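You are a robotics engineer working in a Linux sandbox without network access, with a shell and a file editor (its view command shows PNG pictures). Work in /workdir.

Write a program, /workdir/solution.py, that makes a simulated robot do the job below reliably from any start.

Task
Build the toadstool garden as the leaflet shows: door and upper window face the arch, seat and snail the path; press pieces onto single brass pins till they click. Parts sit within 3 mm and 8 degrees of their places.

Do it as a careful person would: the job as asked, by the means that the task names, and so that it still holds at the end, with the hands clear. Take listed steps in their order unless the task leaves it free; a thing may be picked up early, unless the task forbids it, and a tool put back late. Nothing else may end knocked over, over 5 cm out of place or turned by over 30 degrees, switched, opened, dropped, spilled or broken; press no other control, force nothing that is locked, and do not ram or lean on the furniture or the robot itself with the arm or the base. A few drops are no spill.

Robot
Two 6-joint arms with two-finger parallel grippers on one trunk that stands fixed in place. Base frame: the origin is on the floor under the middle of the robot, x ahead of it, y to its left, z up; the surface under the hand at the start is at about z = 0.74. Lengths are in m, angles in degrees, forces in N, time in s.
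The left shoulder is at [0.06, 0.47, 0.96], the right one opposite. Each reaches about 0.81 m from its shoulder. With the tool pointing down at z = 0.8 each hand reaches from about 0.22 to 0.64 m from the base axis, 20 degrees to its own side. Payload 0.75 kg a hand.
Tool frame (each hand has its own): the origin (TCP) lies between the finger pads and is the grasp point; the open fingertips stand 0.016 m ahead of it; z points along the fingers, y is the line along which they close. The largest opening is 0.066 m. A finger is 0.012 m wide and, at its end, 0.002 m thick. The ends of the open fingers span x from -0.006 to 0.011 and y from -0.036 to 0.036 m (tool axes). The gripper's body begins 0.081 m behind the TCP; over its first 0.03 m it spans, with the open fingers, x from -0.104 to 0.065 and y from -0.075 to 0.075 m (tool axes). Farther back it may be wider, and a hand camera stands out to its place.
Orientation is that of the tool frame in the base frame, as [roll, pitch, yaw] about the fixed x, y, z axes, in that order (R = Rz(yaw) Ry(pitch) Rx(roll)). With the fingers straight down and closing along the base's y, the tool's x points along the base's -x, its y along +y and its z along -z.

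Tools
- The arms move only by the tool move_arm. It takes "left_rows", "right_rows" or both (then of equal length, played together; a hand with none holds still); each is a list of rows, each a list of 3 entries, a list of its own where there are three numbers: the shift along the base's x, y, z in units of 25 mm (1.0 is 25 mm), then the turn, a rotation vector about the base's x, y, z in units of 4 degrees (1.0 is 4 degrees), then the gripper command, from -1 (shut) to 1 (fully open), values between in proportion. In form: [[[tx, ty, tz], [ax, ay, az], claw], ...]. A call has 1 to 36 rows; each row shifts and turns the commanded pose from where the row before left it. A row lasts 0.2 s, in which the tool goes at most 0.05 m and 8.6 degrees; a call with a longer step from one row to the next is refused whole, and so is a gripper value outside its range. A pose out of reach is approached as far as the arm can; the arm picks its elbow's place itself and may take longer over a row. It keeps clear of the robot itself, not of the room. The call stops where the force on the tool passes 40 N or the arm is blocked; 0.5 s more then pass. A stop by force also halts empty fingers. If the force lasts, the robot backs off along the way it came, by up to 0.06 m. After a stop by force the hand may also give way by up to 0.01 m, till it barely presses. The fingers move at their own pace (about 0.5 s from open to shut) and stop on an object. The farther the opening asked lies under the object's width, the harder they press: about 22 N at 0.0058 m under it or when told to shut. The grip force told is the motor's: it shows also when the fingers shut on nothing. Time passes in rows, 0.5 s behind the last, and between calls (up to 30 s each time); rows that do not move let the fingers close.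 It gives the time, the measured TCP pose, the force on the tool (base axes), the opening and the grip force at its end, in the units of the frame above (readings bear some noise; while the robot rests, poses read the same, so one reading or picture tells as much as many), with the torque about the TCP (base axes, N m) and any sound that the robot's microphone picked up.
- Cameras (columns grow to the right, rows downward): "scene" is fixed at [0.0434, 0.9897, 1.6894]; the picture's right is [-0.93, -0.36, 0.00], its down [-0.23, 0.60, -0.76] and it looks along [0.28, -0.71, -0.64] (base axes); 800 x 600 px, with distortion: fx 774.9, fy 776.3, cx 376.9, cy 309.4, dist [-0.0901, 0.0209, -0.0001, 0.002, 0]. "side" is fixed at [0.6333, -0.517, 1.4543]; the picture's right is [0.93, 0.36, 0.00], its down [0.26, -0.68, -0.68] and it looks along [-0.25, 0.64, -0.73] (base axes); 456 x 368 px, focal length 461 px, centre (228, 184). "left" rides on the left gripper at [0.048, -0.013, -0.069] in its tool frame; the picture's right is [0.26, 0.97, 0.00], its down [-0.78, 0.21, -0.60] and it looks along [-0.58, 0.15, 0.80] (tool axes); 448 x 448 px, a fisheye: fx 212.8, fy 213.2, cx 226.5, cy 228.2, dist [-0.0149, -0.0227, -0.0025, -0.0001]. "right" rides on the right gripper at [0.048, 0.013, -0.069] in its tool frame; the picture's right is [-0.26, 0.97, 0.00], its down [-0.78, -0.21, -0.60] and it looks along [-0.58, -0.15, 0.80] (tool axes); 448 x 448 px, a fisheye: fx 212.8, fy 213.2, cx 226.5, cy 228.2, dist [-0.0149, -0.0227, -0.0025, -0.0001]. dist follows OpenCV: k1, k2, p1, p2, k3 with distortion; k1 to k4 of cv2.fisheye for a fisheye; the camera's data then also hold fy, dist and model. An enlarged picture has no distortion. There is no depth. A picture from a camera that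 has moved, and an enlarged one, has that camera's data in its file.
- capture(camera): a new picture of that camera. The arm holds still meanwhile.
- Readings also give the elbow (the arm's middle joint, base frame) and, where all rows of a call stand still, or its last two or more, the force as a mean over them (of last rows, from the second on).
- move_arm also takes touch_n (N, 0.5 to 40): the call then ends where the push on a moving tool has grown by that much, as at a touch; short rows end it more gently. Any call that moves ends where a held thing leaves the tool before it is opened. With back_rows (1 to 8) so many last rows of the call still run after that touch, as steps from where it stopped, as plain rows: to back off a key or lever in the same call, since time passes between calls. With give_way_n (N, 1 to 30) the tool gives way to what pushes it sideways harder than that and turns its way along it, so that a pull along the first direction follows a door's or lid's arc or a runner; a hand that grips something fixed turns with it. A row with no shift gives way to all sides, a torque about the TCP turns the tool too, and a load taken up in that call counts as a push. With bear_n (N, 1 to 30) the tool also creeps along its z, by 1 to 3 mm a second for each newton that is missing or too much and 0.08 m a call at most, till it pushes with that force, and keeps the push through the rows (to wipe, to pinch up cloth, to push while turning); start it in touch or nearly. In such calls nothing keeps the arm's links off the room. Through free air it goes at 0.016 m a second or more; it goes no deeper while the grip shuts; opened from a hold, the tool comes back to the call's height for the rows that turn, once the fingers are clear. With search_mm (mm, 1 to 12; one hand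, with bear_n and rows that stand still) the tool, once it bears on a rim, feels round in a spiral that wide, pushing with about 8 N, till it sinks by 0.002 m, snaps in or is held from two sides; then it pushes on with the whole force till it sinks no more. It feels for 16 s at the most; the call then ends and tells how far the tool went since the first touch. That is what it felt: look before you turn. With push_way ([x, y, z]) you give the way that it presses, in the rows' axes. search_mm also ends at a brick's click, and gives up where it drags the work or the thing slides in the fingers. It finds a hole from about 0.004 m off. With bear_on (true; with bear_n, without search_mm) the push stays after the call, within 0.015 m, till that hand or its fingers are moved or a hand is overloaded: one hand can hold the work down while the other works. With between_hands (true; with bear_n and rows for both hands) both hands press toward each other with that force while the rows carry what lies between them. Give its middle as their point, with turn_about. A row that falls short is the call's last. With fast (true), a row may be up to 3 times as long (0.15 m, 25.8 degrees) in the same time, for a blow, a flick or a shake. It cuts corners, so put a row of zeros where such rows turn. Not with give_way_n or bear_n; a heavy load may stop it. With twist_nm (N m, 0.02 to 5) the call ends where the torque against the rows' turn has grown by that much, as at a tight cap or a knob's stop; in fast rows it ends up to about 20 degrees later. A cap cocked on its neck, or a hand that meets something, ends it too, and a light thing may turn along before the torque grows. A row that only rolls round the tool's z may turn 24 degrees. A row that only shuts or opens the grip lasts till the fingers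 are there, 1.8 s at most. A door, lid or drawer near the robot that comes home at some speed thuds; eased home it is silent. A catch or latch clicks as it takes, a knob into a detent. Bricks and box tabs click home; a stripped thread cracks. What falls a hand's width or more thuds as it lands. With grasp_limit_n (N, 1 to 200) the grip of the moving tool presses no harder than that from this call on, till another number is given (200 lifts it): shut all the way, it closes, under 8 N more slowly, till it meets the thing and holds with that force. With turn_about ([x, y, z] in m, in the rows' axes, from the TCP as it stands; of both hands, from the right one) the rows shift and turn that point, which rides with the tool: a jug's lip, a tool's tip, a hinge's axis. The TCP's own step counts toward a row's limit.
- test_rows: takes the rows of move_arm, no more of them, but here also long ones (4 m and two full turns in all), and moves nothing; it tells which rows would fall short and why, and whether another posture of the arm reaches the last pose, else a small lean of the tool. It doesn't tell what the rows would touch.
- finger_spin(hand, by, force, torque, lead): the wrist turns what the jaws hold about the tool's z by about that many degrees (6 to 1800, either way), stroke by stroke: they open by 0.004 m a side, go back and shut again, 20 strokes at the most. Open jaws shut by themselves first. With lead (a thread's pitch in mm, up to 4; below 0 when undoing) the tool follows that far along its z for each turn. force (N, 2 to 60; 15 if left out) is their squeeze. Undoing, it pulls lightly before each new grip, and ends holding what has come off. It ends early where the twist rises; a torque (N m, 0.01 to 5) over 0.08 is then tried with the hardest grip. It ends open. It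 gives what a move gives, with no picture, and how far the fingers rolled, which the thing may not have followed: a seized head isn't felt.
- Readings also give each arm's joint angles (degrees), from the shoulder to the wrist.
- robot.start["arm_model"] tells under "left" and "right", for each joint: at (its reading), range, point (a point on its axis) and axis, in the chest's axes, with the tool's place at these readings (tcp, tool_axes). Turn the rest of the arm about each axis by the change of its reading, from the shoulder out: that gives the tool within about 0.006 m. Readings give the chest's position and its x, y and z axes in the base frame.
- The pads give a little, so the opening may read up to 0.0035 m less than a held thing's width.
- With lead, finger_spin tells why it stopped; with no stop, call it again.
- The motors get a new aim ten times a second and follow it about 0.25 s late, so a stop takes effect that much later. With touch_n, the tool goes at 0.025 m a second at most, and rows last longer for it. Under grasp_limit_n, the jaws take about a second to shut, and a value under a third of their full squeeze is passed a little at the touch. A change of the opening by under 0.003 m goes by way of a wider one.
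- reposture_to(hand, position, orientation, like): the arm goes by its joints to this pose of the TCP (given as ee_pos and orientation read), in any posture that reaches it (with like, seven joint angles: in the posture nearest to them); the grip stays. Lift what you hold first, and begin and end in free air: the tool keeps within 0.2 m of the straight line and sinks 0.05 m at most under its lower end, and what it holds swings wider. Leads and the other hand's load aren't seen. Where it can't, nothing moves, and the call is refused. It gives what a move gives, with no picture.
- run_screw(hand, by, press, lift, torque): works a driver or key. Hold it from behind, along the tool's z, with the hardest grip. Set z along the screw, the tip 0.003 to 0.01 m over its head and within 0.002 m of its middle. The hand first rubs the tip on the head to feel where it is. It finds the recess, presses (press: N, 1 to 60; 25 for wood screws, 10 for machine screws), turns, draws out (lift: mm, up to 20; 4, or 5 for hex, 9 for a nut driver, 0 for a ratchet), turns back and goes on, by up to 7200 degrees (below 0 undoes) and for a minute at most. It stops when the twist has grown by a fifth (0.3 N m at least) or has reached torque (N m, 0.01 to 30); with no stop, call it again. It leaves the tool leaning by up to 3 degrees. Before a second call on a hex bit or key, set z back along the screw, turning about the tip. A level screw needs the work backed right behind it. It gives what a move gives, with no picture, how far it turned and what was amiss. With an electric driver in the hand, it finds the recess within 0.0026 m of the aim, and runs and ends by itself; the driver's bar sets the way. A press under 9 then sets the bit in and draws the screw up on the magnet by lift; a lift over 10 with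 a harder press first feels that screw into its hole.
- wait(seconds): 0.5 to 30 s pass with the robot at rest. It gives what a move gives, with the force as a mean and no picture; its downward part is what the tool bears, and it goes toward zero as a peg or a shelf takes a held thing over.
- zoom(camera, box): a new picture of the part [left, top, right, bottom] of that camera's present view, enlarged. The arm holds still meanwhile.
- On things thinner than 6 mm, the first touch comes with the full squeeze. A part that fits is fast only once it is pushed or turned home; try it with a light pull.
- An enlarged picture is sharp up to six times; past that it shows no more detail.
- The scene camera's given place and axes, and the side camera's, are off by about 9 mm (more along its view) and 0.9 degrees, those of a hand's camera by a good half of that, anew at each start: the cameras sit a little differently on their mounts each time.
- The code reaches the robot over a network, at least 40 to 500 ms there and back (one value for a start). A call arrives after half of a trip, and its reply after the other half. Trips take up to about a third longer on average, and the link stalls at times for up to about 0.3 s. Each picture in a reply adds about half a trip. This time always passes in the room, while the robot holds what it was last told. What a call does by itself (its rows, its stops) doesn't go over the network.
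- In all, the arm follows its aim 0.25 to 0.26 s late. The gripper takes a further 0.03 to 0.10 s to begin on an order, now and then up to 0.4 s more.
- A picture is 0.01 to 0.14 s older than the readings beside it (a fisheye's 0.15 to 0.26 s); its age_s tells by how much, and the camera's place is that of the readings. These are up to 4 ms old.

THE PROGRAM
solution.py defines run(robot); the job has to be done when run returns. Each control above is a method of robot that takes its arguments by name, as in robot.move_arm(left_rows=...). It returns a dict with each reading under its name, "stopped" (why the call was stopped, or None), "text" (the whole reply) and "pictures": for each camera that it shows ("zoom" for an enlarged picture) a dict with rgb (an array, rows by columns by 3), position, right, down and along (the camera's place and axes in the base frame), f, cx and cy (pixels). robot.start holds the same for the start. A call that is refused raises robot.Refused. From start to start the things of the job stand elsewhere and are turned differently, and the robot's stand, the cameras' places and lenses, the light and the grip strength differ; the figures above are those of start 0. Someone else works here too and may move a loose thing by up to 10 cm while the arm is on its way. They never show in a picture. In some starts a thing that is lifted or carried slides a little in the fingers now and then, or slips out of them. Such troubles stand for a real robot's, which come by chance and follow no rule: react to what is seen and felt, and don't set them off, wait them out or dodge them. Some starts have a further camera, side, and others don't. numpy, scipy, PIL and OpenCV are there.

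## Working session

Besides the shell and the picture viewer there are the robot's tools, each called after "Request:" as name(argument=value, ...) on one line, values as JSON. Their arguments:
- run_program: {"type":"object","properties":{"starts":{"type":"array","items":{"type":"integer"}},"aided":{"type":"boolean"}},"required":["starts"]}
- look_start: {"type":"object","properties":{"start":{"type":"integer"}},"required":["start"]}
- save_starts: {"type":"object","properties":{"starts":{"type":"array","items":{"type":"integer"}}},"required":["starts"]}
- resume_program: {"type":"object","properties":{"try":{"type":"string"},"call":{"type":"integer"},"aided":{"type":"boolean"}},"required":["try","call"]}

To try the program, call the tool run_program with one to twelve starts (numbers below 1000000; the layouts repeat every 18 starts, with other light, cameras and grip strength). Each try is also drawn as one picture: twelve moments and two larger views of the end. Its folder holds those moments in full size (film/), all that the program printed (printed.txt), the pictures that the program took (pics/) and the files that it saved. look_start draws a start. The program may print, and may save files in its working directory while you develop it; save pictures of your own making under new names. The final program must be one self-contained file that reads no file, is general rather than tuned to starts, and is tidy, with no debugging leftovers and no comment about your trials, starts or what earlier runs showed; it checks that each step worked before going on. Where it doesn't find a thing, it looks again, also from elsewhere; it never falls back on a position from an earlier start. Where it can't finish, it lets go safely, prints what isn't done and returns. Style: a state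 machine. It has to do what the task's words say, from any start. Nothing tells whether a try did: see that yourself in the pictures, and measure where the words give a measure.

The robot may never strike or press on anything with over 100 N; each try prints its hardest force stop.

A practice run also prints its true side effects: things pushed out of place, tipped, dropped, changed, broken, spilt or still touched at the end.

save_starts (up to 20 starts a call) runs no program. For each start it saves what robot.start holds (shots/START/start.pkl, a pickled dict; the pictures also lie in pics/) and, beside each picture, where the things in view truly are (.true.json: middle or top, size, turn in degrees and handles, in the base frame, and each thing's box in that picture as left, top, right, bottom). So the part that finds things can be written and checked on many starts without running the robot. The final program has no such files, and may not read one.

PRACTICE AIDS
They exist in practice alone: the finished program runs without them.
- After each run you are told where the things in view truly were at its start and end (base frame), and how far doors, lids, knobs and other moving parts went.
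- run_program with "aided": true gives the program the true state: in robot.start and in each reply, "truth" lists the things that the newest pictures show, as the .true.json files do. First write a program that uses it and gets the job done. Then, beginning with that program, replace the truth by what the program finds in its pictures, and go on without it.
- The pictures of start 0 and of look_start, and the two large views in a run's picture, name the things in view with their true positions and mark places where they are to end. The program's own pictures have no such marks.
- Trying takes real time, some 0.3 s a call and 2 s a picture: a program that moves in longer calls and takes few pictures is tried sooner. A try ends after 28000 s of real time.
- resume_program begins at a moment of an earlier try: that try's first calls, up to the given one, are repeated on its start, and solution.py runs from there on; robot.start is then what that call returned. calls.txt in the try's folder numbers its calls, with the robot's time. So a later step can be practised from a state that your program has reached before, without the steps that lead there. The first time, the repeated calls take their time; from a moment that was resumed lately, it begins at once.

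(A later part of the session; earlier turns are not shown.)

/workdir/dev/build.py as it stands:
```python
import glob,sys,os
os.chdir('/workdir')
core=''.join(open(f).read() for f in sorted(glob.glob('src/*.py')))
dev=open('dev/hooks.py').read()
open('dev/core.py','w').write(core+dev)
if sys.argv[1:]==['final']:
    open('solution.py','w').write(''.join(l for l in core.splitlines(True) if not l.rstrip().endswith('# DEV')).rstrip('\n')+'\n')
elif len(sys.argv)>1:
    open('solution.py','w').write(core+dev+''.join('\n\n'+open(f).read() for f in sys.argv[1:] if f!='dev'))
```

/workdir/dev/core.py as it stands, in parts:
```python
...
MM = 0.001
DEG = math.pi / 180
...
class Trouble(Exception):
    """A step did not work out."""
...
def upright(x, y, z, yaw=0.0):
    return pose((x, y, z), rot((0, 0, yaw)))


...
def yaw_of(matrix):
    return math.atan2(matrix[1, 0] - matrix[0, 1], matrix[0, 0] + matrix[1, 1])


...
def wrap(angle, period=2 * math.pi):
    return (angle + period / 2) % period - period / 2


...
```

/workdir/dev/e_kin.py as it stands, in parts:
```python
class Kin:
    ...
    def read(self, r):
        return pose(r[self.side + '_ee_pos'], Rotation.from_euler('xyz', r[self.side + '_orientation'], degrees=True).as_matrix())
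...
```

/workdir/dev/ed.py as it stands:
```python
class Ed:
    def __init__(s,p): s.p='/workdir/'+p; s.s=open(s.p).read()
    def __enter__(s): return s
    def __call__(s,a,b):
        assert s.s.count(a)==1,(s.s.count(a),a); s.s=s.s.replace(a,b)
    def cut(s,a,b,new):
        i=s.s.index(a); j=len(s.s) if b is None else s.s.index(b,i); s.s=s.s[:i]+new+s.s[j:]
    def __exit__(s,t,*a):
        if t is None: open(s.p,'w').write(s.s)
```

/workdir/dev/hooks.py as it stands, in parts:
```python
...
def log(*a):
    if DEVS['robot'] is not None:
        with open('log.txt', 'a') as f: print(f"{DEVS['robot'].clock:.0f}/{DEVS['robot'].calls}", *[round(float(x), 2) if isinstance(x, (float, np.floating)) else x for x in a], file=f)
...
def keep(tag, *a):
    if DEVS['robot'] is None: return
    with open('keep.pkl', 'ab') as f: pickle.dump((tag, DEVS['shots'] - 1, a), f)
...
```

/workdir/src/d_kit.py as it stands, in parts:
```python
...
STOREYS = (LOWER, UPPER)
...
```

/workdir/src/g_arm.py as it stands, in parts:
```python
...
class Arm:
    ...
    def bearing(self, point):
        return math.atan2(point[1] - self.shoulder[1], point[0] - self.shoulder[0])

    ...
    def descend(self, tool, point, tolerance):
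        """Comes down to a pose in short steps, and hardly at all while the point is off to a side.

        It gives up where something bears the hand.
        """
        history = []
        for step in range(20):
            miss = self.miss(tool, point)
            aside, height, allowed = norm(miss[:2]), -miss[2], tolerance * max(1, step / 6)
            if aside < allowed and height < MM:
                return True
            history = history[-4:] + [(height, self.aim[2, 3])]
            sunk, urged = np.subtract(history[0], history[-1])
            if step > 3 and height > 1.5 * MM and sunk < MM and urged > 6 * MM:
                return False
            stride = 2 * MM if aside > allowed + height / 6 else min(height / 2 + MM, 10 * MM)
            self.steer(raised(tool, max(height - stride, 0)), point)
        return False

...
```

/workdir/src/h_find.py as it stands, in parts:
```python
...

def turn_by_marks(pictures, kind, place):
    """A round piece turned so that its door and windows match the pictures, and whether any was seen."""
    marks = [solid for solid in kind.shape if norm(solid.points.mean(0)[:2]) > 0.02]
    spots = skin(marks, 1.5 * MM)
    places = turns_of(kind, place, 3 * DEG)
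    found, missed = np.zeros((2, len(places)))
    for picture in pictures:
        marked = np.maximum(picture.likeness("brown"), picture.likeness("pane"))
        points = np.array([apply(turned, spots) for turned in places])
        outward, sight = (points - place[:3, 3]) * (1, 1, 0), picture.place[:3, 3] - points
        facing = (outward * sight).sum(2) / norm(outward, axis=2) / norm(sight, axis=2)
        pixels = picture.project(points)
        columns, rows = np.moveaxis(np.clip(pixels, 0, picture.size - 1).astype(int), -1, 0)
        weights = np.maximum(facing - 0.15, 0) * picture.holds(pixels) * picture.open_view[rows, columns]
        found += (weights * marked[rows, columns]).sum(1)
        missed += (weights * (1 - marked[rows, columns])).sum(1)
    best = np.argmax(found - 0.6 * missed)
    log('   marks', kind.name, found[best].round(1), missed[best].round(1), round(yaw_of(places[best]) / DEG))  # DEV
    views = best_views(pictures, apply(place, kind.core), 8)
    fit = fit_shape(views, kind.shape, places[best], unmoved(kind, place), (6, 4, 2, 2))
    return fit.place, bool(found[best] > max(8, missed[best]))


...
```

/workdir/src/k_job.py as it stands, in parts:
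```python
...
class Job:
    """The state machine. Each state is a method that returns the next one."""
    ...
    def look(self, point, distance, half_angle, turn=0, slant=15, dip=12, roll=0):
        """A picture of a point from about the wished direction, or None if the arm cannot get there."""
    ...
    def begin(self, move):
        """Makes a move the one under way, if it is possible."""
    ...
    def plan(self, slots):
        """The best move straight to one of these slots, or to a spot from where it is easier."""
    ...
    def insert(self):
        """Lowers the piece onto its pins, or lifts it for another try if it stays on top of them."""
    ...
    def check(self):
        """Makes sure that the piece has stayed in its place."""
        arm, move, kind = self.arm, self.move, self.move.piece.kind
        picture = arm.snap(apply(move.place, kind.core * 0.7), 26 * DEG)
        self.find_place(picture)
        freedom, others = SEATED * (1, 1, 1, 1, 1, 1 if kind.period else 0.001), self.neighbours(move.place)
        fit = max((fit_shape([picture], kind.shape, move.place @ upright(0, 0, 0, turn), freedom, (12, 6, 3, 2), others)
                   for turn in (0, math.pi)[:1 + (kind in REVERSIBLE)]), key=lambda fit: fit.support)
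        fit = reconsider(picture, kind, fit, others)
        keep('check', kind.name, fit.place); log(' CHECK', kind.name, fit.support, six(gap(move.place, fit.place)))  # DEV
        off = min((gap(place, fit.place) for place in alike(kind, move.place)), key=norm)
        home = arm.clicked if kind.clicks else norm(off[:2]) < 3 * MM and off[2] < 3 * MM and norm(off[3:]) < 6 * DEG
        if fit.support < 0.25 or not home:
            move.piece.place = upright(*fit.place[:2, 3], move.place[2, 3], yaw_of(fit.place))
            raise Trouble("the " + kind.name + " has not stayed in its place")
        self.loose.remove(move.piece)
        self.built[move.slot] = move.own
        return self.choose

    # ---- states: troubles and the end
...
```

```bash
cd /workdir; python - <<'E'
import sys; sys.path.insert(0,'dev')
from ed import Ed
with Ed('src/g_arm.py') as e:
    e("""            history = history[-4:] + [(height, self.aim[2, 3])]
            sunk, urged = np.subtract(history[0], history[-1])
            if step > 3 and height > 1.5 * MM and sunk < MM and urged > 6 * MM:
""","""            history = history[-4:] + [(height, self.aim[2, 3])]
            if height > 1.5 * MM and np.ptp(history, axis=0)[0] < 1.5 * MM and history[0][1] - history[-1][1] > 8 * MM:
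""")
with Ed('src/h_find.py') as e:
    e('''def turn_by_marks(pictures, kind, place):
    """A round piece turned so that its door and windows match the pictures, and whether any was seen."""
''','''def match_marks(pictures, kind, place):
    """All turns of a storey, this one first, and how much of its door and windows is found and missed at each."""
''')
    e("""    best = np.argmax(found - 0.6 * missed)
""",'''    return places, found, missed


def turn_by_marks(pictures, kind, place):
    """A storey turned so that its door and windows match the pictures, and whether any was seen."""
    places, found, missed = match_marks(pictures, kind, place)
    best = np.argmax(found - 0.6 * missed)
''')
with Ed('src/k_job.py') as e:
    e("""        self.loose.remove(move.piece)
        self.built[move.slot] = move.own
        return self.choose
""",'''        return self.check_facing if kind in STOREYS else self.tick_off

    def check_facing(self):
        """Looks at a storey from as near the arch's side as the arm gets, for its door and windows."""
        piece = self.move.piece
        turn = wrap(yaw_of(piece.place) + math.pi / 2 - self.arm.bearing(piece.core)) / DEG
        picture = self.look(piece.core, 0.2, 18, np.clip(turn, -100, 100), slant=42)
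        _, found, missed = match_marks([picture] if picture else [], piece.kind, piece.place)
        scores = found - 0.6 * missed
        keep('face', piece.kind.name, piece.place); log(' FACE', picture is not None, turn, found[0], missed[0], wrap(scores.argmax() * 3, 360), scores.max(), scores[range(-2, 3)].max())  # DEV
        if scores[range(-2, 3)].max() < 0.85 * scores.max() - 4:
            piece.turn_seen = False
            raise Trouble("the " + piece.kind.name + " does not face the arch")
        return self.tick_off

    def tick_off(self):
        self.loose.remove(self.move.piece)
        self.built[self.move.slot] = self.move.own
        return self.choose
''')
E
cat >> dev/hooks.py <<'E'

def misturn(plan):
    """fault injection: the survey gives a storey a wrong turn, once"""
    import os
    start = int(os.getcwd().split('_start')[1]); todo = dict(plan.get(start, {})); begin = Job.choose
    def choose(self):
        for piece in self.loose:
            if piece.kind.name in todo and len(self.built) >= 15 and piece.turn_seen:
                log('INJECT turn', piece.kind.name); piece.place = piece.place @ upright(0, 0, 0, todo.pop(piece.kind.name) * DEG)
        return begin(self)
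    Job.choose = choose
E
cat > dev/x_drop.py <<'E'
misturn({86: {'upper storey': 170}, 87: {'upper storey': 60}, 94: {'upper storey': 180}, 89: {'lower storey': 150}})
E
python dev/build.py dev dev/x_drop.py
```

```text
(no output)
```

Request:
run_program(starts=[86,87,88,89,90,91,92,94,95], aided=true)

```text
start 86: the program ran to its end; ended at 1191 s after 886 calls; force stops 0; side effects: none; picture: runs/026_start86/film.png
truly, at the start (base frame, m): garden base middle [0.482, -0.088, 0.753], turned -90.0 degrees; picket fence middle [0.309, -0.157, 0.755], turned 32.0 degrees; picket fence middle [0.291, -0.359, 0.755], turned -83.0 degrees; picket fence middle [0.327, -0.225, 0.755], turned 164.0 degrees; picket fence middle [0.576, -0.327, 0.755], turned 103.0 degrees; rose arch middle [0.52, -0.254, 0.768], turned -53.0 degrees; blue garden seat middle [0.448, -0.258, 0.755], turned 83.0 degrees; orange snail middle [0.621, -0.096, 0.756], turned -125.0 degrees; battery tea light middle [0.373, -0.292, 0.757], turned -99.0 degrees; lower cottage storey middle [0.318, 0.158, 0.763], turned 153.0 degrees; upper cottage storey middle [0.468, 0.104, 0.767], turned -108.0 degrees; red cottage roof middle [0.619, 0.131, 0.771], turned -90.0 degrees; stone well middle [0.628, -0.148, 0.75], turned 74.0 degrees; tiny yellow toadstool middle [0.607, -0.233, 0.758], turned -94.0 degrees; tiny purple toadstool middle [0.296, -0.105, 0.758], turned -156.0 degrees; tiny orange toadstool middle [0.289, -0.299, 0.758], turned 145.0 degrees
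truly, at the end (base frame, m): garden base middle [0.482, -0.088, 0.753], turned -90.0 degrees; picket fence middle [0.411, -0.143, 0.773], turned 89.0 degrees; picket fence middle [0.445, -0.194, 0.773], turned 180.0 degrees; picket fence middle [0.446, 0.018, 0.773], turned 0.0 degrees; picket fence middle [0.411, -0.033, 0.773], turned 90.0 degrees; rose arch middle [0.41, -0.088, 0.786], turned 90.0 degrees; blue garden seat middle [0.448, -0.121, 0.773], turned -179.0 degrees; orange snail middle [0.499, -0.184, 0.774], turned -91.0 degrees; battery tea light middle [0.513, -0.089, 0.775], turned -139.0 degrees; lower cottage storey middle [0.513, -0.087, 0.781], turned -90.0 degrees; upper cottage storey middle [0.514, -0.087, 0.824], turned -91.0 degrees; red cottage roof middle [0.514, -0.087, 0.872], turned -136.0 degrees; stone well middle [0.448, -0.161, 0.768], turned 137.0 degrees; tiny yellow toadstool middle [0.492, -0.016, 0.776], turned -95.0 degrees; tiny purple toadstool middle [0.446, -0.018, 0.776], turned -176.0 degrees; tiny orange toadstool middle [0.49, -0.143, 0.776], turned 73.0 degrees
trouble: the upper storey does not face the arch
the garden is built
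cpu 94 shots 184 MB 368

start 87: the program ran to its end; ended at 1270 s after 888 calls; force stops 0; side effects: none; picture: runs/026_start87/film.png
truly, at the start (base frame, m): garden base middle [0.479, 0.022, 0.753], turned -91.0 degrees; picket fence middle [0.575, -0.24, 0.755], turned 113.0 degrees; picket fence middle [0.62, -0.138, 0.755], turned -90.0 degrees; picket fence middle [0.341, 0.011, 0.755], turned 44.0 degrees; picket fence middle [0.295, -0.126, 0.755], turned 90.0 degrees; rose arch middle [0.513, -0.151, 0.768], turned -78.0 degrees; blue garden seat middle [0.334, -0.151, 0.755], turned -69.0 degrees; orange snail middle [0.433, -0.138, 0.756], turned -174.0 degrees; battery tea light middle [0.322, 0.169, 0.757], turned -87.0 degrees; lower cottage storey middle [0.407, 0.197, 0.763], turned -75.0 degrees; upper cottage storey middle [0.474, 0.274, 0.767], turned -101.0 degrees; red cottage roof middle [0.626, 0.228, 0.771], turned -87.0 degrees; stone well middle [0.525, -0.228, 0.75], turned 145.0 degrees; tiny yellow toadstool middle [0.646, -0.199, 0.758], turned 83.0 degrees; tiny purple toadstool middle [0.578, -0.156, 0.758], turned -84.0 degrees; tiny orange toadstool middle [0.424, -0.193, 0.758], turned 169.0 degrees
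truly, at the end (base frame, m): garden base middle [0.478, 0.022, 0.753], turned -91.0 degrees; picket fence middle [0.442, -0.084, 0.773], turned -1.0 degrees; picket fence middle [0.408, 0.077, 0.773], turned -92.0 degrees; picket fence middle [0.407, -0.033, 0.773], turned 89.0 degrees; picket fence middle [0.443, 0.128, 0.773], turned 179.0 degrees; rose arch middle [0.408, 0.023, 0.786], turned -91.0 degrees; blue garden seat middle [0.445, -0.011, 0.773], turned -180.0 degrees; orange snail middle [0.494, -0.075, 0.774], turned -90.0 degrees; battery tea light middle [0.51, 0.022, 0.775], turned 0.0 degrees; lower cottage storey middle [0.51, 0.022, 0.781], turned -91.0 degrees; upper cottage storey middle [0.509, 0.023, 0.824], turned -93.0 degrees; red cottage roof middle [0.509, 0.023, 0.872], turned -114.0 degrees; stone well middle [0.444, -0.051, 0.768], turned -155.0 degrees; tiny yellow toadstool middle [0.489, 0.094, 0.776], turned 108.0 degrees; tiny purple toadstool middle [0.443, 0.092, 0.776], turned 11.0 degrees; tiny orange toadstool middle [0.486, -0.033, 0.776], turned -171.0 degrees
trouble: the upper storey does not face the arch
the garden is built
cpu 85 shots 183 MB 371

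start 88: the program ran to its end; ended at 986 s after 817 calls; force stops 0; side effects: none; picture: runs/026_start88/film.png
truly, at the start (base frame, m): garden base middle [0.491, 0.017, 0.753], turned -90.0 degrees; picket fence middle [0.332, -0.107, 0.755], turned 147.0 degrees; picket fence middle [0.344, -0.178, 0.755], turned 60.0 degrees; picket fence middle [0.266, -0.149, 0.755], turned 102.0 degrees; picket fence middle [0.692, -0.231, 0.755], turned 81.0 degrees; rose arch middle [0.54, -0.154, 0.768], turned -57.0 degrees; blue garden seat middle [0.626, 0.117, 0.755], turned -65.0 degrees; orange snail middle [0.439, -0.217, 0.756], turned 94.0 degrees; battery tea light middle [0.356, 0.109, 0.757], turned 70.0 degrees; lower cottage storey middle [0.405, 0.212, 0.763], turned -77.0 degrees; upper cottage storey middle [0.485, 0.242, 0.767], turned -110.0 degrees; red cottage roof middle [0.589, 0.236, 0.771], turned -88.0 degrees; stone well middle [0.642, -0.1, 0.75], turned 138.0 degrees; tiny yellow toadstool middle [0.412, -0.15, 0.758], turned -176.0 degrees; tiny purple toadstool middle [0.372, -0.252, 0.758], turned 11.0 degrees; tiny orange toadstool middle [0.591, -0.183, 0.758], turned 101.0 degrees
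truly, at the end (base frame, m): garden base middle [0.491, 0.017, 0.753], turned -90.0 degrees; picket fence middle [0.419, -0.039, 0.773], turned -90.0 degrees; picket fence middle [0.455, -0.09, 0.773], turned 0.0 degrees; picket fence middle [0.42, 0.072, 0.773], turned 90.0 degrees; picket fence middle [0.455, 0.123, 0.773], turned -180.0 degrees; rose arch middle [0.419, 0.017, 0.786], turned -90.0 degrees; blue garden seat middle [0.458, -0.017, 0.773], turned -180.0 degrees; orange snail middle [0.508, -0.079, 0.774], turned -90.0 degrees; battery tea light middle [0.523, 0.017, 0.775], turned 39.0 degrees; lower cottage storey middle [0.522, 0.016, 0.781], turned -90.0 degrees; upper cottage storey middle [0.522, 0.017, 0.824], turned -90.0 degrees; red cottage roof middle [0.522, 0.017, 0.872], turned -131.0 degrees; stone well middle [0.457, -0.056, 0.768], turned -115.0 degrees; tiny yellow toadstool middle [0.5, 0.089, 0.776], turned 102.0 degrees; tiny purple toadstool middle [0.454, 0.087, 0.776], turned 141.0 degrees; tiny orange toadstool middle [0.499, -0.038, 0.776], turned 165.0 degrees
the garden is built
cpu 82 shots 142 MB 361

start 89: the program ran to its end; ended at 1238 s after 836 calls; force stops 0; side effects: none; picture: runs/026_start89/film.png
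truly, at the start (base frame, m): garden base middle [0.482, 0.112, 0.753], turned -90.0 degrees; picket fence middle [0.391, -0.103, 0.755], turned -113.0 degrees; picket fence middle [0.616, -0.095, 0.755], turned -97.0 degrees; picket fence middle [0.626, 0.116, 0.755], turned -68.0 degrees; picket fence middle [0.562, -0.123, 0.755], turned 97.0 degrees; rose arch middle [0.506, -0.078, 0.768], turned -65.0 degrees; blue garden seat middle [0.348, 0.0, 0.755], turned -141.0 degrees; orange snail middle [0.671, -0.144, 0.756], turned -138.0 degrees; battery tea light middle [0.331, 0.066, 0.757], turned -99.0 degrees; lower cottage storey middle [0.43, 0.329, 0.763], turned -69.0 degrees; upper cottage storey middle [0.319, 0.264, 0.767], turned 168.0 degrees; red cottage roof middle [0.59, 0.333, 0.771], turned -90.0 degrees; stone well middle [0.455, -0.063, 0.75], turned 134.0 degrees; tiny yellow toadstool middle [0.309, -0.06, 0.758], turned -6.0 degrees; tiny purple toadstool middle [0.344, 0.13, 0.758], turned -17.0 degrees; tiny orange toadstool middle [0.274, 0.11, 0.758], turned 15.0 degrees
truly, at the end (base frame, m): garden base middle [0.482, 0.112, 0.753], turned -90.0 degrees; picket fence middle [0.446, 0.006, 0.773], turned 180.0 degrees; picket fence middle [0.446, 0.218, 0.773], turned 0.0 degrees; picket fence middle [0.411, 0.167, 0.773], turned -91.0 degrees; picket fence middle [0.411, 0.057, 0.773], turned 90.0 degrees; rose arch middle [0.411, 0.111, 0.786], turned -90.0 degrees; blue garden seat middle [0.449, 0.079, 0.773], turned 179.0 degrees; orange snail middle [0.499, 0.016, 0.774], turned -90.0 degrees; battery tea light middle [0.513, 0.112, 0.775], turned -86.0 degrees; lower cottage storey middle [0.513, 0.112, 0.781], turned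 -90.0 degrees; upper cottage storey middle [0.513, 0.112, 0.824], turned -91.0 degrees; red cottage roof middle [0.512, 0.112, 0.872], turned -121.0 degrees; stone well middle [0.447, 0.039, 0.768], turned 167.0 degrees; tiny yellow toadstool middle [0.492, 0.184, 0.776], turned 24.0 degrees; tiny purple toadstool middle [0.446, 0.182, 0.776], turned -25.0 degrees; tiny orange toadstool middle [0.489, 0.057, 0.776], turned 153.0 degrees
trouble: the lower storey does not face the arch
the garden is built
cpu 97 shots 161 MB 348

start 90: the program ran to its end; ended at 956 s after 726 calls; force stops 0; side effects: none; picture: runs/026_start90/film.png
truly, at the start (base frame, m): garden base middle [0.483, 0.11, 0.753], turned -89.0 degrees; picket fence middle [0.615, 0.215, 0.755], turned -56.0 degrees; picket fence middle [0.584, -0.132, 0.755], turned 158.0 degrees; picket fence middle [0.453, -0.077, 0.755], turned 178.0 degrees; picket fence middle [0.448, -0.121, 0.755], turned -8.0 degrees; rose arch middle [0.514, -0.063, 0.768], turned -60.0 degrees; blue garden seat middle [0.572, -0.052, 0.755], turned 84.0 degrees; orange snail middle [0.338, 0.153, 0.756], turned 91.0 degrees; battery tea light middle [0.309, 0.095, 0.757], turned -41.0 degrees; lower cottage storey middle [0.397, 0.291, 0.763], turned 96.0 degrees; upper cottage storey middle [0.486, 0.342, 0.767], turned -116.0 degrees; red cottage roof middle [0.608, 0.333, 0.771], turned 93.0 degrees; stone well middle [0.646, -0.138, 0.75], turned -21.0 degrees; tiny yellow toadstool middle [0.359, 0.001, 0.758], turned -83.0 degrees; tiny purple toadstool middle [0.3, -0.093, 0.758], turned -153.0 degrees; tiny orange toadstool middle [0.309, 0.033, 0.758], turned 163.0 degrees
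truly, at the end (base frame, m): garden base middle [0.483, 0.11, 0.753], turned -89.0 degrees; picket fence middle [0.411, 0.165, 0.773], turned -89.0 degrees; picket fence middle [0.447, 0.216, 0.773], turned 1.0 degrees; picket fence middle [0.448, 0.005, 0.773], turned -179.0 degrees; picket fence middle [0.412, 0.055, 0.773], turned 90.0 degrees; rose arch middle [0.412, 0.109, 0.786], turned -90.0 degrees; blue garden seat middle [0.45, 0.077, 0.773], turned -179.0 degrees; orange snail middle [0.501, 0.014, 0.774], turned -90.0 degrees; battery tea light middle [0.516, 0.11, 0.775], turned 50.0 degrees; lower cottage storey middle [0.515, 0.111, 0.781], turned -89.0 degrees; upper cottage storey middle [0.515, 0.111, 0.824], turned -89.0 degrees; red cottage roof middle [0.514, 0.111, 0.872], turned 67.0 degrees; stone well middle [0.45, 0.037, 0.768], turned 42.0 degrees; tiny yellow toadstool middle [0.493, 0.182, 0.776], turned -55.0 degrees; tiny purple toadstool middle [0.447, 0.18, 0.776], turned 163.0 degrees; tiny orange toadstool middle [0.492, 0.055, 0.776], turned -149.0 degrees
the garden is built
cpu 73 shots 135 MB 351

start 91: the program ran to its end; ended at 966 s after 797 calls; force stops 0; side effects: none; picture: runs/026_start91/film.png
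truly, at the start (base frame, m): garden base middle [0.482, 0.062, 0.753], turned -90.0 degrees; picket fence middle [0.612, -0.186, 0.755], turned 32.0 degrees; picket fence middle [0.368, -0.159, 0.755], turned 65.0 degrees; picket fence middle [0.321, 0.099, 0.755], turned 147.0 degrees; picket fence middle [0.491, -0.184, 0.755], turned -113.0 degrees; rose arch middle [0.522, -0.112, 0.768], turned -78.0 degrees; blue garden seat middle [0.636, -0.058, 0.755], turned 136.0 degrees; orange snail middle [0.626, -0.006, 0.756], turned 87.0 degrees; battery tea light middle [0.282, 0.33, 0.757], turned 86.0 degrees; lower cottage storey middle [0.351, 0.264, 0.763], turned 9.0 degrees; upper cottage storey middle [0.468, 0.259, 0.767], turned -89.0 degrees; red cottage roof middle [0.595, 0.271, 0.771], turned -101.0 degrees; stone well middle [0.294, -0.187, 0.75], turned 145.0 degrees; tiny yellow toadstool middle [0.423, -0.139, 0.758], turned -74.0 degrees; tiny purple toadstool middle [0.337, -0.013, 0.758], turned 152.0 degrees; tiny orange toadstool middle [0.36, -0.084, 0.758], turned -124.0 degrees
truly, at the end (base frame, m): garden base middle [0.482, 0.062, 0.753], turned -90.0 degrees; picket fence middle [0.411, 0.007, 0.773], turned 90.0 degrees; picket fence middle [0.446, -0.044, 0.773], turned 0.0 degrees; picket fence middle [0.445, 0.169, 0.773], turned 180.0 degrees; picket fence middle [0.411, 0.118, 0.773], turned -91.0 degrees; rose arch middle [0.411, 0.063, 0.786], turned -91.0 degrees; blue garden seat middle [0.448, 0.03, 0.773], turned 180.0 degrees; orange snail middle [0.499, -0.034, 0.774], turned -90.0 degrees; battery tea light middle [0.514, 0.062, 0.775], turned -54.0 degrees; lower cottage storey middle [0.513, 0.063, 0.781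], turned -90.0 degrees; upper cottage storey middle [0.513, 0.063, 0.824], turned -90.0 degrees; red cottage roof middle [0.513, 0.063, 0.872], turned -101.0 degrees; stone well middle [0.448, -0.011, 0.768], turned 109.0 degrees; tiny yellow toadstool middle [0.492, 0.134, 0.776], turned -134.0 degrees; tiny purple toadstool middle [0.446, 0.132, 0.776], turned 106.0 degrees; tiny orange toadstool middle [0.49, 0.007, 0.776], turned -104.0 degrees
the garden is built
cpu 77 shots 138 MB 350

start 92: the program ran to its end; ended at 1174 s after 827 calls; force stops 0; side effects: none; picture: runs/026_start92/film.png
truly, at the start (base frame, m): garden base middle [0.487, 0.069, 0.753], turned -87.0 degrees; picket fence middle [0.611, -0.115, 0.755], turned 32.0 degrees; picket fence middle [0.692, -0.188, 0.755], turned -119.0 degrees; picket fence middle [0.418, -0.118, 0.755], turned 102.0 degrees; picket fence middle [0.509, -0.144, 0.755], turned 151.0 degrees; rose arch middle [0.62, -0.005, 0.768], turned -72.0 degrees; blue garden seat middle [0.602, -0.176, 0.755], turned -98.0 degrees; orange snail middle [0.27, 0.028, 0.756], turned -107.0 degrees; battery tea light middle [0.321, -0.079, 0.757], turned 168.0 degrees; lower cottage storey middle [0.404, 0.257, 0.763], turned -78.0 degrees; upper cottage storey middle [0.485, 0.292, 0.767], turned -110.0 degrees; red cottage roof middle [0.582, 0.262, 0.771], turned -90.0 degrees; stone well middle [0.429, -0.211, 0.75], turned -57.0 degrees; tiny yellow toadstool middle [0.344, 0.134, 0.758], turned 47.0 degrees; tiny purple toadstool middle [0.494, -0.196, 0.758], turned -137.0 degrees; tiny orange toadstool middle [0.347, -0.005, 0.758], turned 41.0 degrees
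truly, at the end (base frame, m): garden base middle [0.486, 0.069, 0.753], turned -87.0 degrees; picket fence middle [0.412, 0.121, 0.773], turned 93.0 degrees; picket fence middle [0.445, 0.173, 0.773], turned 2.0 degrees; picket fence middle [0.418, 0.011, 0.773], turned 93.0 degrees; picket fence middle [0.454, -0.038, 0.773], turned -177.0 degrees; rose arch middle [0.415, 0.066, 0.786], turned -87.0 degrees; blue garden seat middle [0.454, 0.035, 0.773], turned -178.0 degrees; orange snail middle [0.507, -0.026, 0.774], turned -88.0 degrees; battery tea light middle [0.518, 0.071, 0.775], turned -177.0 degrees; lower cottage storey middle [0.517, 0.071, 0.781], turned -87.0 degrees; upper cottage storey middle [0.517, 0.071, 0.824], turned -87.0 degrees; red cottage roof middle [0.517, 0.071, 0.872], turned -105.0 degrees; stone well middle [0.455, -0.005, 0.768], turned 26.0 degrees; tiny yellow toadstool middle [0.493, 0.141, 0.776], turned 75.0 degrees; tiny purple toadstool middle [0.447, 0.137, 0.776], turned -106.0 degrees; tiny orange toadstool middle [0.496, 0.014, 0.776], turned 74.0 degrees
the garden is built
cpu 97 shots 144 MB 362

start 94: the program ran to its end; ended at 1119 s after 875 calls; force stops 0; side effects: none; picture: runs/026_start94/film.png
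truly, at the start (base frame, m): garden base middle [0.476, 0.07, 0.753], turned 89.0 degrees; picket fence middle [0.632, -0.169, 0.755], turned 120.0 degrees; picket fence middle [0.547, -0.189, 0.755], turned -136.0 degrees; picket fence middle [0.631, 0.144, 0.755], turned 12.0 degrees; picket fence middle [0.371, -0.105, 0.755], turned -93.0 degrees; rose arch middle [0.503, -0.121, 0.768], turned -113.0 degrees; blue garden seat middle [0.405, -0.182, 0.755], turned 36.0 degrees; orange snail middle [0.657, -0.077, 0.756], turned 75.0 degrees; battery tea light middle [0.272, 0.097, 0.757], turned -102.0 degrees; lower cottage storey middle [0.406, 0.245, 0.763], turned -80.0 degrees; upper cottage storey middle [0.498, 0.301, 0.767], turned -131.0 degrees; red cottage roof middle [0.618, 0.28, 0.771], turned -73.0 degrees; stone well middle [0.434, -0.133, 0.75], turned -102.0 degrees; tiny yellow toadstool middle [0.352, 0.058, 0.758], turned -104.0 degrees; tiny purple toadstool middle [0.297, -0.146, 0.758], turned -131.0 degrees; tiny orange toadstool middle [0.3, 0.191, 0.758], turned -56.0 degrees
truly, at the end (base frame, m): garden base middle [0.476, 0.07, 0.753], turned 89.0 degrees; picket fence middle [0.548, 0.124, 0.773], turned 89.0 degrees; picket fence middle [0.51, -0.037, 0.773], turned 178.0 degrees; picket fence middle [0.546, 0.014, 0.773], turned -91.0 degrees; picket fence middle [0.513, 0.175, 0.773], turned -1.0 degrees; rose arch middle [0.547, 0.069, 0.786], turned -91.0 degrees; blue garden seat middle [0.509, 0.103, 0.773], turned -1.0 degrees; orange snail middle [0.459, 0.167, 0.774], turned 89.0 degrees; battery tea light middle [0.443, 0.071, 0.775], turned 51.0 degrees; lower cottage storey middle [0.443, 0.071, 0.781],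 turned 90.0 degrees; upper cottage storey middle [0.443, 0.071, 0.824], turned -90.0 degrees; red cottage roof middle [0.442, 0.071, 0.872], turned -104.0 degrees; stone well middle [0.511, 0.142, 0.768], turned -92.0 degrees; tiny yellow toadstool middle [0.465, -0.002, 0.776], turned -118.0 degrees; tiny purple toadstool middle [0.511, -0.001, 0.776], turned -169.0 degrees; tiny orange toadstool middle [0.468, 0.125, 0.776], turned 24.0 degrees
trouble: the arm was stopped: stopped in row 8 (left hand): the held thing left the tool; the commanded pose is now the measured one
the garden is built
cpu 97 shots 162 MB 350

start 95: the program ran to its end; ended at 1021 s after 766 calls; force stops 0; side effects: none; picture: runs/026_start95/film.png
truly, at the start (base frame, m): garden base middle [0.487, -0.077, 0.753], turned -178.0 degrees; picket fence middle [0.709, -0.314, 0.755], turned -129.0 degrees; picket fence middle [0.656, -0.23, 0.755], turned 94.0 degrees; picket fence middle [0.426, -0.268, 0.755], turned 76.0 degrees; picket fence middle [0.479, -0.243, 0.755], turned -115.0 degrees; rose arch middle [0.597, -0.28, 0.768], turned -84.0 degrees; blue garden seat middle [0.49, -0.341, 0.755], turned -51.0 degrees; orange snail middle [0.574, -0.218, 0.756], turned -92.0 degrees; battery tea light middle [0.318, 0.142, 0.757], turned -91.0 degrees; lower cottage storey middle [0.394, 0.066, 0.763], turned -76.0 degrees; upper cottage storey middle [0.425, 0.158, 0.767], turned -101.0 degrees; red cottage roof middle [0.618, 0.077, 0.771], turned -92.0 degrees; stone well middle [0.283, -0.262, 0.75], turned -46.0 degrees; tiny yellow toadstool middle [0.288, -0.315, 0.758], turned 20.0 degrees; tiny purple toadstool middle [0.337, -0.356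, 0.758], turned -176.0 degrees; tiny orange toadstool middle [0.574, -0.338, 0.758], turned 130.0 degrees
truly, at the end (base frame, m): garden base middle [0.486, -0.078, 0.753], turned -178.0 degrees; picket fence middle [0.539, -0.005, 0.773], turned -178.0 degrees; picket fence middle [0.591, -0.038, 0.773], turned 93.0 degrees; picket fence middle [0.429, -0.009, 0.773], turned 2.0 degrees; picket fence middle [0.379, -0.046, 0.773], turned -89.0 degrees; rose arch middle [0.484, -0.007, 0.786], turned -178.0 degrees; blue garden seat middle [0.453, -0.046, 0.773], turned 92.0 degrees; orange snail middle [0.39, -0.098, 0.774], turned -177.0 degrees; battery tea light middle [0.487, -0.11, 0.775], turned -96.0 degrees; lower cottage storey middle [0.487, -0.109, 0.781], turned -178.0 degrees; upper cottage storey middle [0.487, -0.11, 0.824], turned -179.0 degrees; red cottage roof middle [0.487, -0.11, 0.872], turned -90.0 degrees; stone well middle [0.412, -0.046, 0.768], turned -2.0 degrees; tiny yellow toadstool middle [0.559, -0.085, 0.776], turned -47.0 degrees; tiny purple toadstool middle [0.555, -0.04, 0.776], turned -139.0 degrees; tiny orange toadstool middle [0.432, -0.088, 0.776], turned 164.0 degrees
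trouble: the arm was stopped: stopped in row 10 (right hand): the held thing left the tool; the commanded pose is now the measured one
the garden is built
cpu 78 shots 155 MB 364
```

```bash
cd /workdir; for s in 86 87 88 89 90 91 92 94 95; do echo -n "$s: "; grep FACE runs/026_start$s/log.txt | cut -d' ' -f4- | tr '\n' '|'; echo; done; for s in 94 95; do grep -B4 -A3 "TROUBLE" runs/026_start$s/log.txt | grep -v "steer\|shot\|  !" | cut -c1-120; grep -B40 TROUBLE runs/026_start$s/log.txt | grep ITEM | cut -c1-120; done; grep -E "INJECT|ITEM upper|marks upper" runs/026_start94/log.txt | cut -c1-120
```

```text
86: True -39.86 111.61 72.82 -3.0 68.0 68.0|True -39.97 3.47 61.7 81.0 0.0 -32.95|True -39.93 30.2 35.76 -3.0 11.38 11.38|
87: True 44.17 105.17 81.98 -6.0 64.76 64.76|True 44.09 2.77 59.78 -63.0 3.57 -32.55|True 44.17 29.35 33.92 -3.0 12.74 12.74|
88: True 44.71 100.97 79.25 0.0 53.42 53.42|True 44.82 32.91 38.96 3.0 10.53 10.53|
89: True 38.31 11.9 170.08 153.0 0.0 -89.29|True 38.32 104.89 78.21 3.0 59.08 59.08|True 38.34 29.91 35.55 -3.0 8.62 8.62|
90: True 38.61 95.84 87.16 -3.0 48.62 48.62|True 38.66 30.09 34.57 0.0 9.35 9.35|
91: True 41.78 101.85 82.11 0.0 52.58 52.58|True 41.77 27.45 37.99 3.0 8.71 8.71|
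92: True 43.34 107.84 72.42 0.0 64.39 64.39|True 43.32 29.0 37.63 0.0 6.42 6.42|
94: True -134.35 46.73 41.57 0.0 21.79 21.79|True -134.32 1.46 10.86 144.0 0.0 -2.58|
95: True -128.22 47.6 52.65 -3.0 19.78 19.78|True -34.87 41.9 53.98 0.0 9.51 9.51|
888/691   down [ 0.   0.2  0.7  0.  -0.   0.2]
890/692   shut 55.1 56.0 [ 0.6  0.5  0.6  0.2 -0.2  0.3]
893/694 TROUBLE the arm was stopped: stopped in row 8 (left hand): the held thing left the tool; the commanded pose is n
876/683 ITEM lower storey (0, 32, 0, 0) from [402.3 243.5] left [ 0.  0. 39.] tilt 10.0 cost 0.93
766/574   down [-0.1 -0.  -0.8 -0.4  0.2  0.7]
767/575   shut 54.5 56.0 [ 0.  -0.7 -1.2 -0.5  0.2  0.6]
771/577 TROUBLE the arm was stopped: stopped in row 10 (right hand): the held thing left the tool; the commanded pose is
755/565 ITEM lower storey (0, 32, 0, 0) from [397.8  65.1] right [ 0.  0. 39.] tilt 30.0 cost 1.08
168/88    marks upper storey 85.7 29.1 -134
876/683 INJECT turn upper storey
1014/777 ITEM upper storey (0, 32, 40, 0) from [494.8 299.2] left [ 0.  0. 37.] tilt 10.0 cost 1.45
```

```bash
cd /workdir; sed -i 's/0.85 \* scores.max() - 4:/0.85 * scores.max() - 2:/' src/k_job.py; rm -rf backup/src_026; cp -r src backup/src_026; cat dev/build.py; python dev/build.py final; wc solution.py; awk 'length>120{print FILENAME": "FNR": "length}' solution.py; python - <<'E'
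import ast,re,collections
s=open('/workdir/solution.py').read(); t=ast.parse(s)
words=collections.Counter(re.findall(r'[A-Za-z_]\w*',s))
names=set()
for n in ast.walk(t):
    if isinstance(n,(ast.FunctionDef,ast.ClassDef)): names.add(n.name)
    if isinstance(n,ast.Name) and isinstance(n.ctx,ast.Store): names.add(n.id)
    if isinstance(n,ast.Attribute) and isinstance(n.ctx,ast.Store): names.add(n.attr)
    if isinstance(n,ast.alias): names.add((n.asname or n.name).split('.')[0])
    if isinstance(n,ast.arg): names.add(n.arg)
print('used once:',[n for n in names if words[n]<2])
loads=collections.Counter(n.attr for n in ast.walk(t) if isinstance(n,ast.Attribute) and isinstance(n.ctx,ast.Load))
print('attrs never read:',{n.attr for n in ast.walk(t) if isinstance(n,ast.Attribute) and isinstance(n.ctx,ast.Store) and not loads[n.attr]})
print(re.findall(r'.*\b(?:log|keep|heard|keep_shot|six|DEV|truth)\b.*',s))
print([m.start() for m in re.finditer(r'\n\n\n\n',s)])
E
```

```text
import glob,sys,os
os.chdir('/workdir')
core=''.join(open(f).read() for f in sorted(glob.glob('src/*.py')))
dev=open('dev/hooks.py').read()
open('dev/core.py','w').write(core+dev)
if sys.argv[1:]==['final']:
    open('solution.py','w').write(''.join(l for l in core.splitlines(True) if not l.rstrip().endswith('# DEV')).rstrip('\n')+'\n')
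elif len(sys.argv)>1:
    open('solution.py','w').write(core+dev+''.join('\n\n'+open(f).read() for f in sys.argv[1:] if f!='dev'))
  2060  12428 101899 solution.py
solution.py: 310: 121
solution.py: 321: 125
solution.py: 322: 127
solution.py: 611: 124
solution.py: 659: 124
solution.py: 763: 124
solution.py: 1201: 121
used once: ['run']
attrs never read: set()
['    red, green, blue = np.moveaxis(np.log(np.asarray(rgb, np.float32) + 12), -1, 0)', '    keep = picture.holds(pixels) & (depth > 0.02)', '        near = np.flatnonzero(keep & ((beside > spread.min(0)) & (beside < spread.max(0))).all(1))', '    keep &= ~same & (nearest > depth - 1.2 * MM)', '    return Outline(points[keep], pixels[keep], normals[keep], colours[keep])', '        grain = cv2.GaussianBlur(np.log(np.maximum(flat[..., 0] + flat[..., 1], 0) + 8), (0, 0), 1.0)', '            for sound in re.findall(r"heard:.*", self.reply["text"]):']
[2587]
```

```bash
cd /workdir; sed -n '1,/^def fit_shape/p' src/e_vision.py | grep -v "# DEV"; cat src/f_lawn.py | grep -v "# DEV"
```

```text
# ---------------------------------------------------------------- pictures

def colour_space(rgb):
    red, green, blue = np.moveaxis(np.log(np.asarray(rgb, np.float32) + 12), -1, 0)
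    return np.stack([(red - green) / 0.06, (blue - green) / 0.07, (red + green + blue) / 0.5], -1)


def likeness_tables():
    """For each colour, how much every RGB value looks like it, from 0 to 1."""
    levels = np.arange(64) * 4 + 2
    values = colour_space(np.stack(np.meshgrid(levels, levels, levels, indexing="ij"), -1).reshape(-1, 3))
    tables = {}
    for name, shades in COLOURS.items():
        shades = colour_space(shades)
        nearest = np.inf
        for dark, light in zip(shades, shades[1:]):
            span = light - dark
            along = np.clip((values - dark) @ span / (span @ span), 0, 1)
            nearest = np.minimum(nearest, ((values - dark - along[:, None] * span) ** 2).sum(1))
        leeway = 4 + 0.06 * np.sum(shades[-1, :2] ** 2)
        tables[name] = (1 / (1 + (nearest / leeway) ** 2)).astype(np.float32)
    return tables


LIKENESS = likeness_tables()


def colour_index(rgb):
    level = np.clip(rgb, 0, 255).astype(np.int32) // 4
    return level[..., 0] * 4096 + level[..., 1] * 64 + level[..., 2]


def greenish(rgb):
    red, green, blue = np.moveaxis(rgb, -1, 0)
    return (green > 1.14 * red + 2) & (green < 1.7 * red) & (green > 1.4 * blue + 2)


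class Picture:
    """A picture without distortion, its camera's pose and what stands in the way."""

    def __init__(self, data, place, gain=1.0, hand=()):
        self.rgb = cv2.GaussianBlur((data["rgb"] * gain).astype(np.float32), (0, 0), 0.6)
        self.size = np.array(self.rgb.shape[1::-1])
        self.focal, self.centre = data["f"], np.array([data["cx"], data["cy"]])
        self.place = place
        self.hand = list(hand)

    def project(self, points):
        seen = apply(inv(self.place), points)
        return seen[..., :2] / np.maximum(seen[..., 2:], MM) * self.focal + self.centre

    def rays(self, pixels):
        flat = (np.asarray(pixels, float) - self.centre) / self.focal
        return np.concatenate([flat, np.ones_like(flat[..., :1])], -1) @ self.place[:3, :3].T

    def onto_level(self, pixels, height):
        rays, eye = self.rays(pixels), self.place[:3, 3]
        return eye + rays * (height - eye[2]) / np.minimum(rays[..., 2:], -0.05)

    def holds(self, pixels, margin=3):
        return ((pixels > margin) & (pixels < self.size - 1 - margin)).all(-1)

    def colours_at(self, pixels):
        pixels = pixels.astype(np.float32)
        return cv2.remap(self.rgb, pixels[..., 0], pixels[..., 1], cv2.INTER_LINEAR,
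                         borderMode=cv2.BORDER_REPLICATE)

    def index(self):
        return colour_index(self.rgb)

    def likeness(self, colour):
        return LIKENESS[colour][self.index]

    def homography(self, plane, cell):
        """The map to pixels from square cells on a frame's x-y plane."""
        lens = np.array([[self.focal, 0, self.centre[0]], [0, self.focal, self.centre[1]], [0, 0, 1]])
        return lens @ (inv(self.place) @ plane)[:3, [0, 1, 3]] * (cell, cell, 1)

    def open_view(self):
        return ~self.cover(self.hand, self.place, 4)

    def shows(self, point, margin=3):
        pixel = self.project(point)
        return bool(self.holds(pixel, margin) and self.open_view[int(pixel[1]), int(pixel[0])])

    def cover(self, solids, place, margin):
        """Mask of the pixels that the solids cover."""
        mask = np.zeros(self.size[::-1], np.uint8)
        for solid in solids:
            pixels = np.clip(self.project(apply(place, solid.points)), -9999, 9999)
            cv2.fillConvexPoly(mask, cv2.convexHull(pixels.round().astype(np.int32)), 1)
        return cv2.dilate(mask, np.ones((2 * margin + 1,) * 2)) > 0

    def slopes(self, points, pivot):
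        """Change of the points' pixels with a shift and a turn about the pivot."""
        axes = self.place[:3, :3]
        seen = (points - self.place[:3, 3]) @ axes
        shift = (axes.T[:2] - seen[:, :2, None] / seen[:, 2:, None] * axes[:, 2]) * self.focal / seen[:, 2:, None]
        return np.concatenate([shift, np.cross((points - pivot)[:, None], shift)], -1)


@dataclass
class Outline:
    points: np.ndarray      # in the shape's frame
    pixels: np.ndarray
    normals: np.ndarray
    colours: np.ndarray


def trace(picture, shape, place, others=(), spacing=3.0):
    """The visible borders of a shape's colours; others are (shape, place) pairs that may hide them."""
    samples, frames = [], []
    for solid in shape:
        pixels = picture.project(apply(place, solid.points))
        frames.append((solid, place, pixels))
        corner = cv2.convexHull(pixels.astype(np.float32), returnPoints=False).ravel()
        after = np.roll(corner, -1)
        sides = pixels[after] - pixels[corner]
        lengths = norm(sides, axis=1) + 1e-9
        ends = np.cumsum(lengths)
        at = np.arange(0.5, ends[-1], max(spacing, ends[-1] / 400))
        k = np.searchsorted(ends, at)
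        share = ((ends[k] - at) / lengths[k])[:, None]
        samples.append((solid.points[corner[k]] * share + solid.points[after[k]] * (1 - share),
                        sides[k][:, ::-1] * (1, -1) / lengths[k, None], np.full(len(k), solid.colour)))
    for solids, where in [*others, (picture.hand, picture.place)]:
        frames += [(solid, where, picture.project(apply(where, solid.points))) for solid in solids]
    points, normals, colours = (np.concatenate(column) for column in zip(*samples))
    world = apply(place, points)
    pixels = picture.project(world)
    depth = apply(inv(picture.place), world)[:, 2]
    keep = picture.holds(pixels) & (depth > 0.02)
    beside = pixels + 1.5 * normals
    rays = picture.rays(beside)
    nearest, same = np.full(len(points), np.inf), np.zeros(len(points), bool)
    for solid, where, spread in frames:
        near = np.flatnonzero(keep & ((beside > spread.min(0)) & (beside < spread.max(0))).all(1))
        if len(near):
            entry = solid.entry(apply(inv(where), picture.place[:3, 3]), rays[near] @ where[:3, :3])
            first = near[entry < nearest[near]]
            same[first] = colours[first] == solid.colour
            nearest[near] = np.minimum(nearest[near], entry)
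    keep &= ~same & (nearest > depth - 1.2 * MM)
    return Outline(points[keep], pixels[keep], normals[keep], colours[keep])


def find_edges(picture, outline, span):
    """Offsets along the normals to the likeliest edge of the right colour, and its worth from 0 to 1."""
    steps = np.arange(-span - 2.5, span + 2.6, 0.5)
    strip = picture.colours_at(outline.pixels[:, None] + outline.normals[:, None] * steps[:, None])
    index = colour_index(strip)
    like = np.zeros(index.shape, np.float32)
    for colour in np.unique(outline.colours):
        rows = outline.colours == colour
        like[rows] = LIKENESS[colour][index[rows]]
    change = norm(strip[:, 6:-4] - strip[:, 4:-6], axis=2)
    before, after = norm(strip[:, 5:-5] - strip[:, 3:-7], axis=2), norm(strip[:, 7:-3] - strip[:, 5:-5], axis=2)
    inside, outside = np.maximum(like[:, :-10], like[:, 2:-8]), like[:, 10:]
    contrast = ((strip[:, 9:-1] - strip[:, 1:-9]) ** 2).sum(2)
    worth = ((change >= before) & (change >= after)) * contrast / (contrast + 250) * inside * (1 - 0.8 * outside)
    worth *= change / (change.max(1, keepdims=True) * 0.3 + change * 0.7 + 1e-6)
    best = np.argmax(worth * np.exp(-(steps[5:-5] / span) ** 2), 1)
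    pick = np.arange(len(best)), best
    bend = before[pick] + after[pick] - 2 * change[pick] - 1e-6
    return steps[5:-5][best] + 0.5 * np.clip((before[pick] - after[pick]) / (2 * bend), -1, 1), worth[pick]


UPRIGHT = np.array([50 * MM, 50 * MM, 1.0 * MM, 0.01 * DEG, 0.01 * DEG, 60 * DEG])
PROPPED = np.array([50 * MM, 50 * MM, 1.5 * MM, 2 * DEG, 2 * DEG, 60 * DEG])
FREE = np.array([50 * MM] * 3 + [30 * DEG] * 3)


@dataclass
class Fit:
    place: np.ndarray
    support: float = 0.0    # share of the outline that lies on fitting edges
    length: int = 0         # number of outline points in view
    certainty: np.ndarray = None


def fit_shape(pictures, shape, place, freedom, spans=(6, 4, 2, 2), others=(), prior=None):
# ---------------------------------------------------------------- the lawn as a ruler

def green_patches(picture, height):
    """Rough poses of the base: the green patches of about its size, the largest first."""
    green = cv2.morphologyEx(greenish(picture.rgb).astype(np.uint8), cv2.MORPH_OPEN, np.ones((3, 3)))
    borders = cv2.findContours(green, cv2.RETR_EXTERNAL, cv2.CHAIN_APPROX_SIMPLE)[0]
    for border in sorted(borders, key=cv2.contourArea, reverse=True)[:3]:
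        flat = picture.onto_level(border[:, 0], height)[:, :2]
        middle, sides, angle = cv2.minAreaRect(flat.astype(np.float32))
        if 0.06 < min(sides) and 0.12 < max(sides) < 0.4:
            yield upright(*middle, height, (angle if sides[0] > sides[1] else angle + 90) * DEG)


class Lawn:
    """A map of the grass, made from one picture of the whole base."""

    CELL = 0.35 * MM

    def __init__(self, picture, base):
        self.texture, self.mask = self.flatten(picture, base)[:2]
        self.keypoints = self.describe(self.texture, self.mask)

    def spots(self, cells, border=0.0):
        flat = np.asarray(cells, float) * self.CELL - LAWN_SIZE / 2 - border
        return np.c_[flat, np.zeros(len(flat))]

    def flatten(self, picture, base, border=0.0):
        """The grain of the grass seen from straight above, and where there is grass."""
        size = ((LAWN_SIZE + 2 * border) / self.CELL).astype(int)
        warp = picture.homography(base @ pose(self.spots([(0, 0)], border)[0]), self.CELL)
        flat = cv2.warpPerspective(picture.rgb, warp, tuple(size), flags=cv2.WARP_INVERSE_MAP | cv2.INTER_CUBIC)
        mask = cv2.morphologyEx(greenish(flat).astype(np.uint8), cv2.MORPH_CLOSE, np.ones((3, 3)))
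        mask = cv2.erode(mask, np.ones((5, 5))).astype(np.float32)
        grain = cv2.GaussianBlur(np.log(np.maximum(flat[..., 0] + flat[..., 1], 0) + 8), (0, 0), 1.0)
        shade = cv2.GaussianBlur(grain * mask, (0, 0), 7) / (cv2.GaussianBlur(mask, (0, 0), 7) + 1e-3)
        return (grain - shade) * mask, mask, warp

    @staticmethod
    def describe(texture, mask):
        grey = np.clip(128 + 600 * texture, 0, 255).astype(np.uint8)
        keypoints, descriptors = cv2.SIFT_create(2500, contrastThreshold=0.02).detectAndCompute(grey, mask.astype(np.uint8))
        return np.float32([keypoint.pt for keypoint in keypoints]), descriptors

    def match_keypoints(self, picture, base):
        texture, mask, warp = self.flatten(picture, base, 0.06)
        cells, descriptors = self.describe(texture, mask)
        if len(cells) < 12:
            return None
        pairs = np.array([(best.queryIdx, best.trainIdx)
                          for best, second in cv2.BFMatcher().knnMatch(descriptors, self.keypoints[1], 2)
                          if best.distance < 0.8 * second.distance])
        if len(pairs) < 12:
            return None
        here, there = cells[pairs[:, 0]], self.keypoints[0][pairs[:, 1]]
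        agree = cv2.findHomography(here, there, cv2.RANSAC, 3)[1].ravel() > 0
        if agree.sum() < 12:
            return None
        return self.spots(there[agree]), cv2.perspectiveTransform(here[None, agree], warp)[0]

    def match_patches(self, picture, base, span):
        texture, mask, warp = self.flatten(picture, base)
        half, edge = 12, 12 + span
        usable = np.minimum(cv2.blur(mask, (2 * half,) * 2), cv2.blur(self.mask, (2 * half,) * 2)) > 0.9
        here, there = [], []
        for y, x in np.argwhere(usable[edge:-edge:20, edge:-edge:20]) * 20 + edge:
            scores = cv2.matchTemplate(self.texture[y - edge:y + edge + 1, x - edge:x + edge + 1],
                                       texture[y - half:y + half + 1, x - half:x + half + 1], cv2.TM_CCOEFF_NORMED)
            _, peak, _, (i, j) = cv2.minMaxLoc(scores)
            if peak > 0.6 and 0 < i < 2 * span and 0 < j < 2 * span:
                low, high = scores[[j, j - 1], [i - 1, i]], scores[[j, j + 1], [i + 1, i]]
                here.append((x, y))
                there.append((x + i - span, y + j - span) + (low - high) / (2 * (low + high - 2 * peak) - 1e-9))
        if len(here) < 12:
            return None
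        return self.spots(there), cv2.perspectiveTransform(np.float64([here]), warp)[0]

    @staticmethod
    def solve(picture, base, matches, freedom):
        """The base's pose that puts the matched spots on their pixels, and how many agree with it."""
        spots, pixels = matches
        pivot = pose(spots.mean(0))
        place = prior = base @ pivot
        for width in (30, 10, 3, 1, 0.5, 0.3, 0.3):
            world = apply(place, spots - pivot[:3, 3])
            misses = pixels - picture.project(world)
            weights = np.repeat(1 / (width ** 2 + (misses ** 2).sum(1)), 2)
            slopes = picture.slopes(world, place[:3, 3]).reshape(-1, 6)
            place = nudged(place, np.linalg.solve(slopes.T @ (slopes * weights[:, None]) + np.diag(freedom ** -2.0),
                                                  slopes.T @ (weights * misses.ravel()) + gap(place, prior) / freedom ** 2))
        return place @ inv(pivot), np.sum(norm(misses, axis=1) < 1)

    def locate(self, picture, base, freedom=FREE):
        """Pose of the base as this picture shows it, or None."""
        for rough in (False, True):
            if rough:
                matches = self.match_keypoints(picture, base)
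                if matches is None:
                    return None
                base = self.solve(picture, base, matches, FREE)[0]
            place = base
            for span in (10, 4):
                matches = self.match_patches(picture, place, span)
                if matches is None:
                    break
                place, agreeing = self.solve(picture, place, matches, freedom)
                if agreeing < max(10, 0.6 * len(matches[0])):
                    break
            else:
                return place
        return None
```

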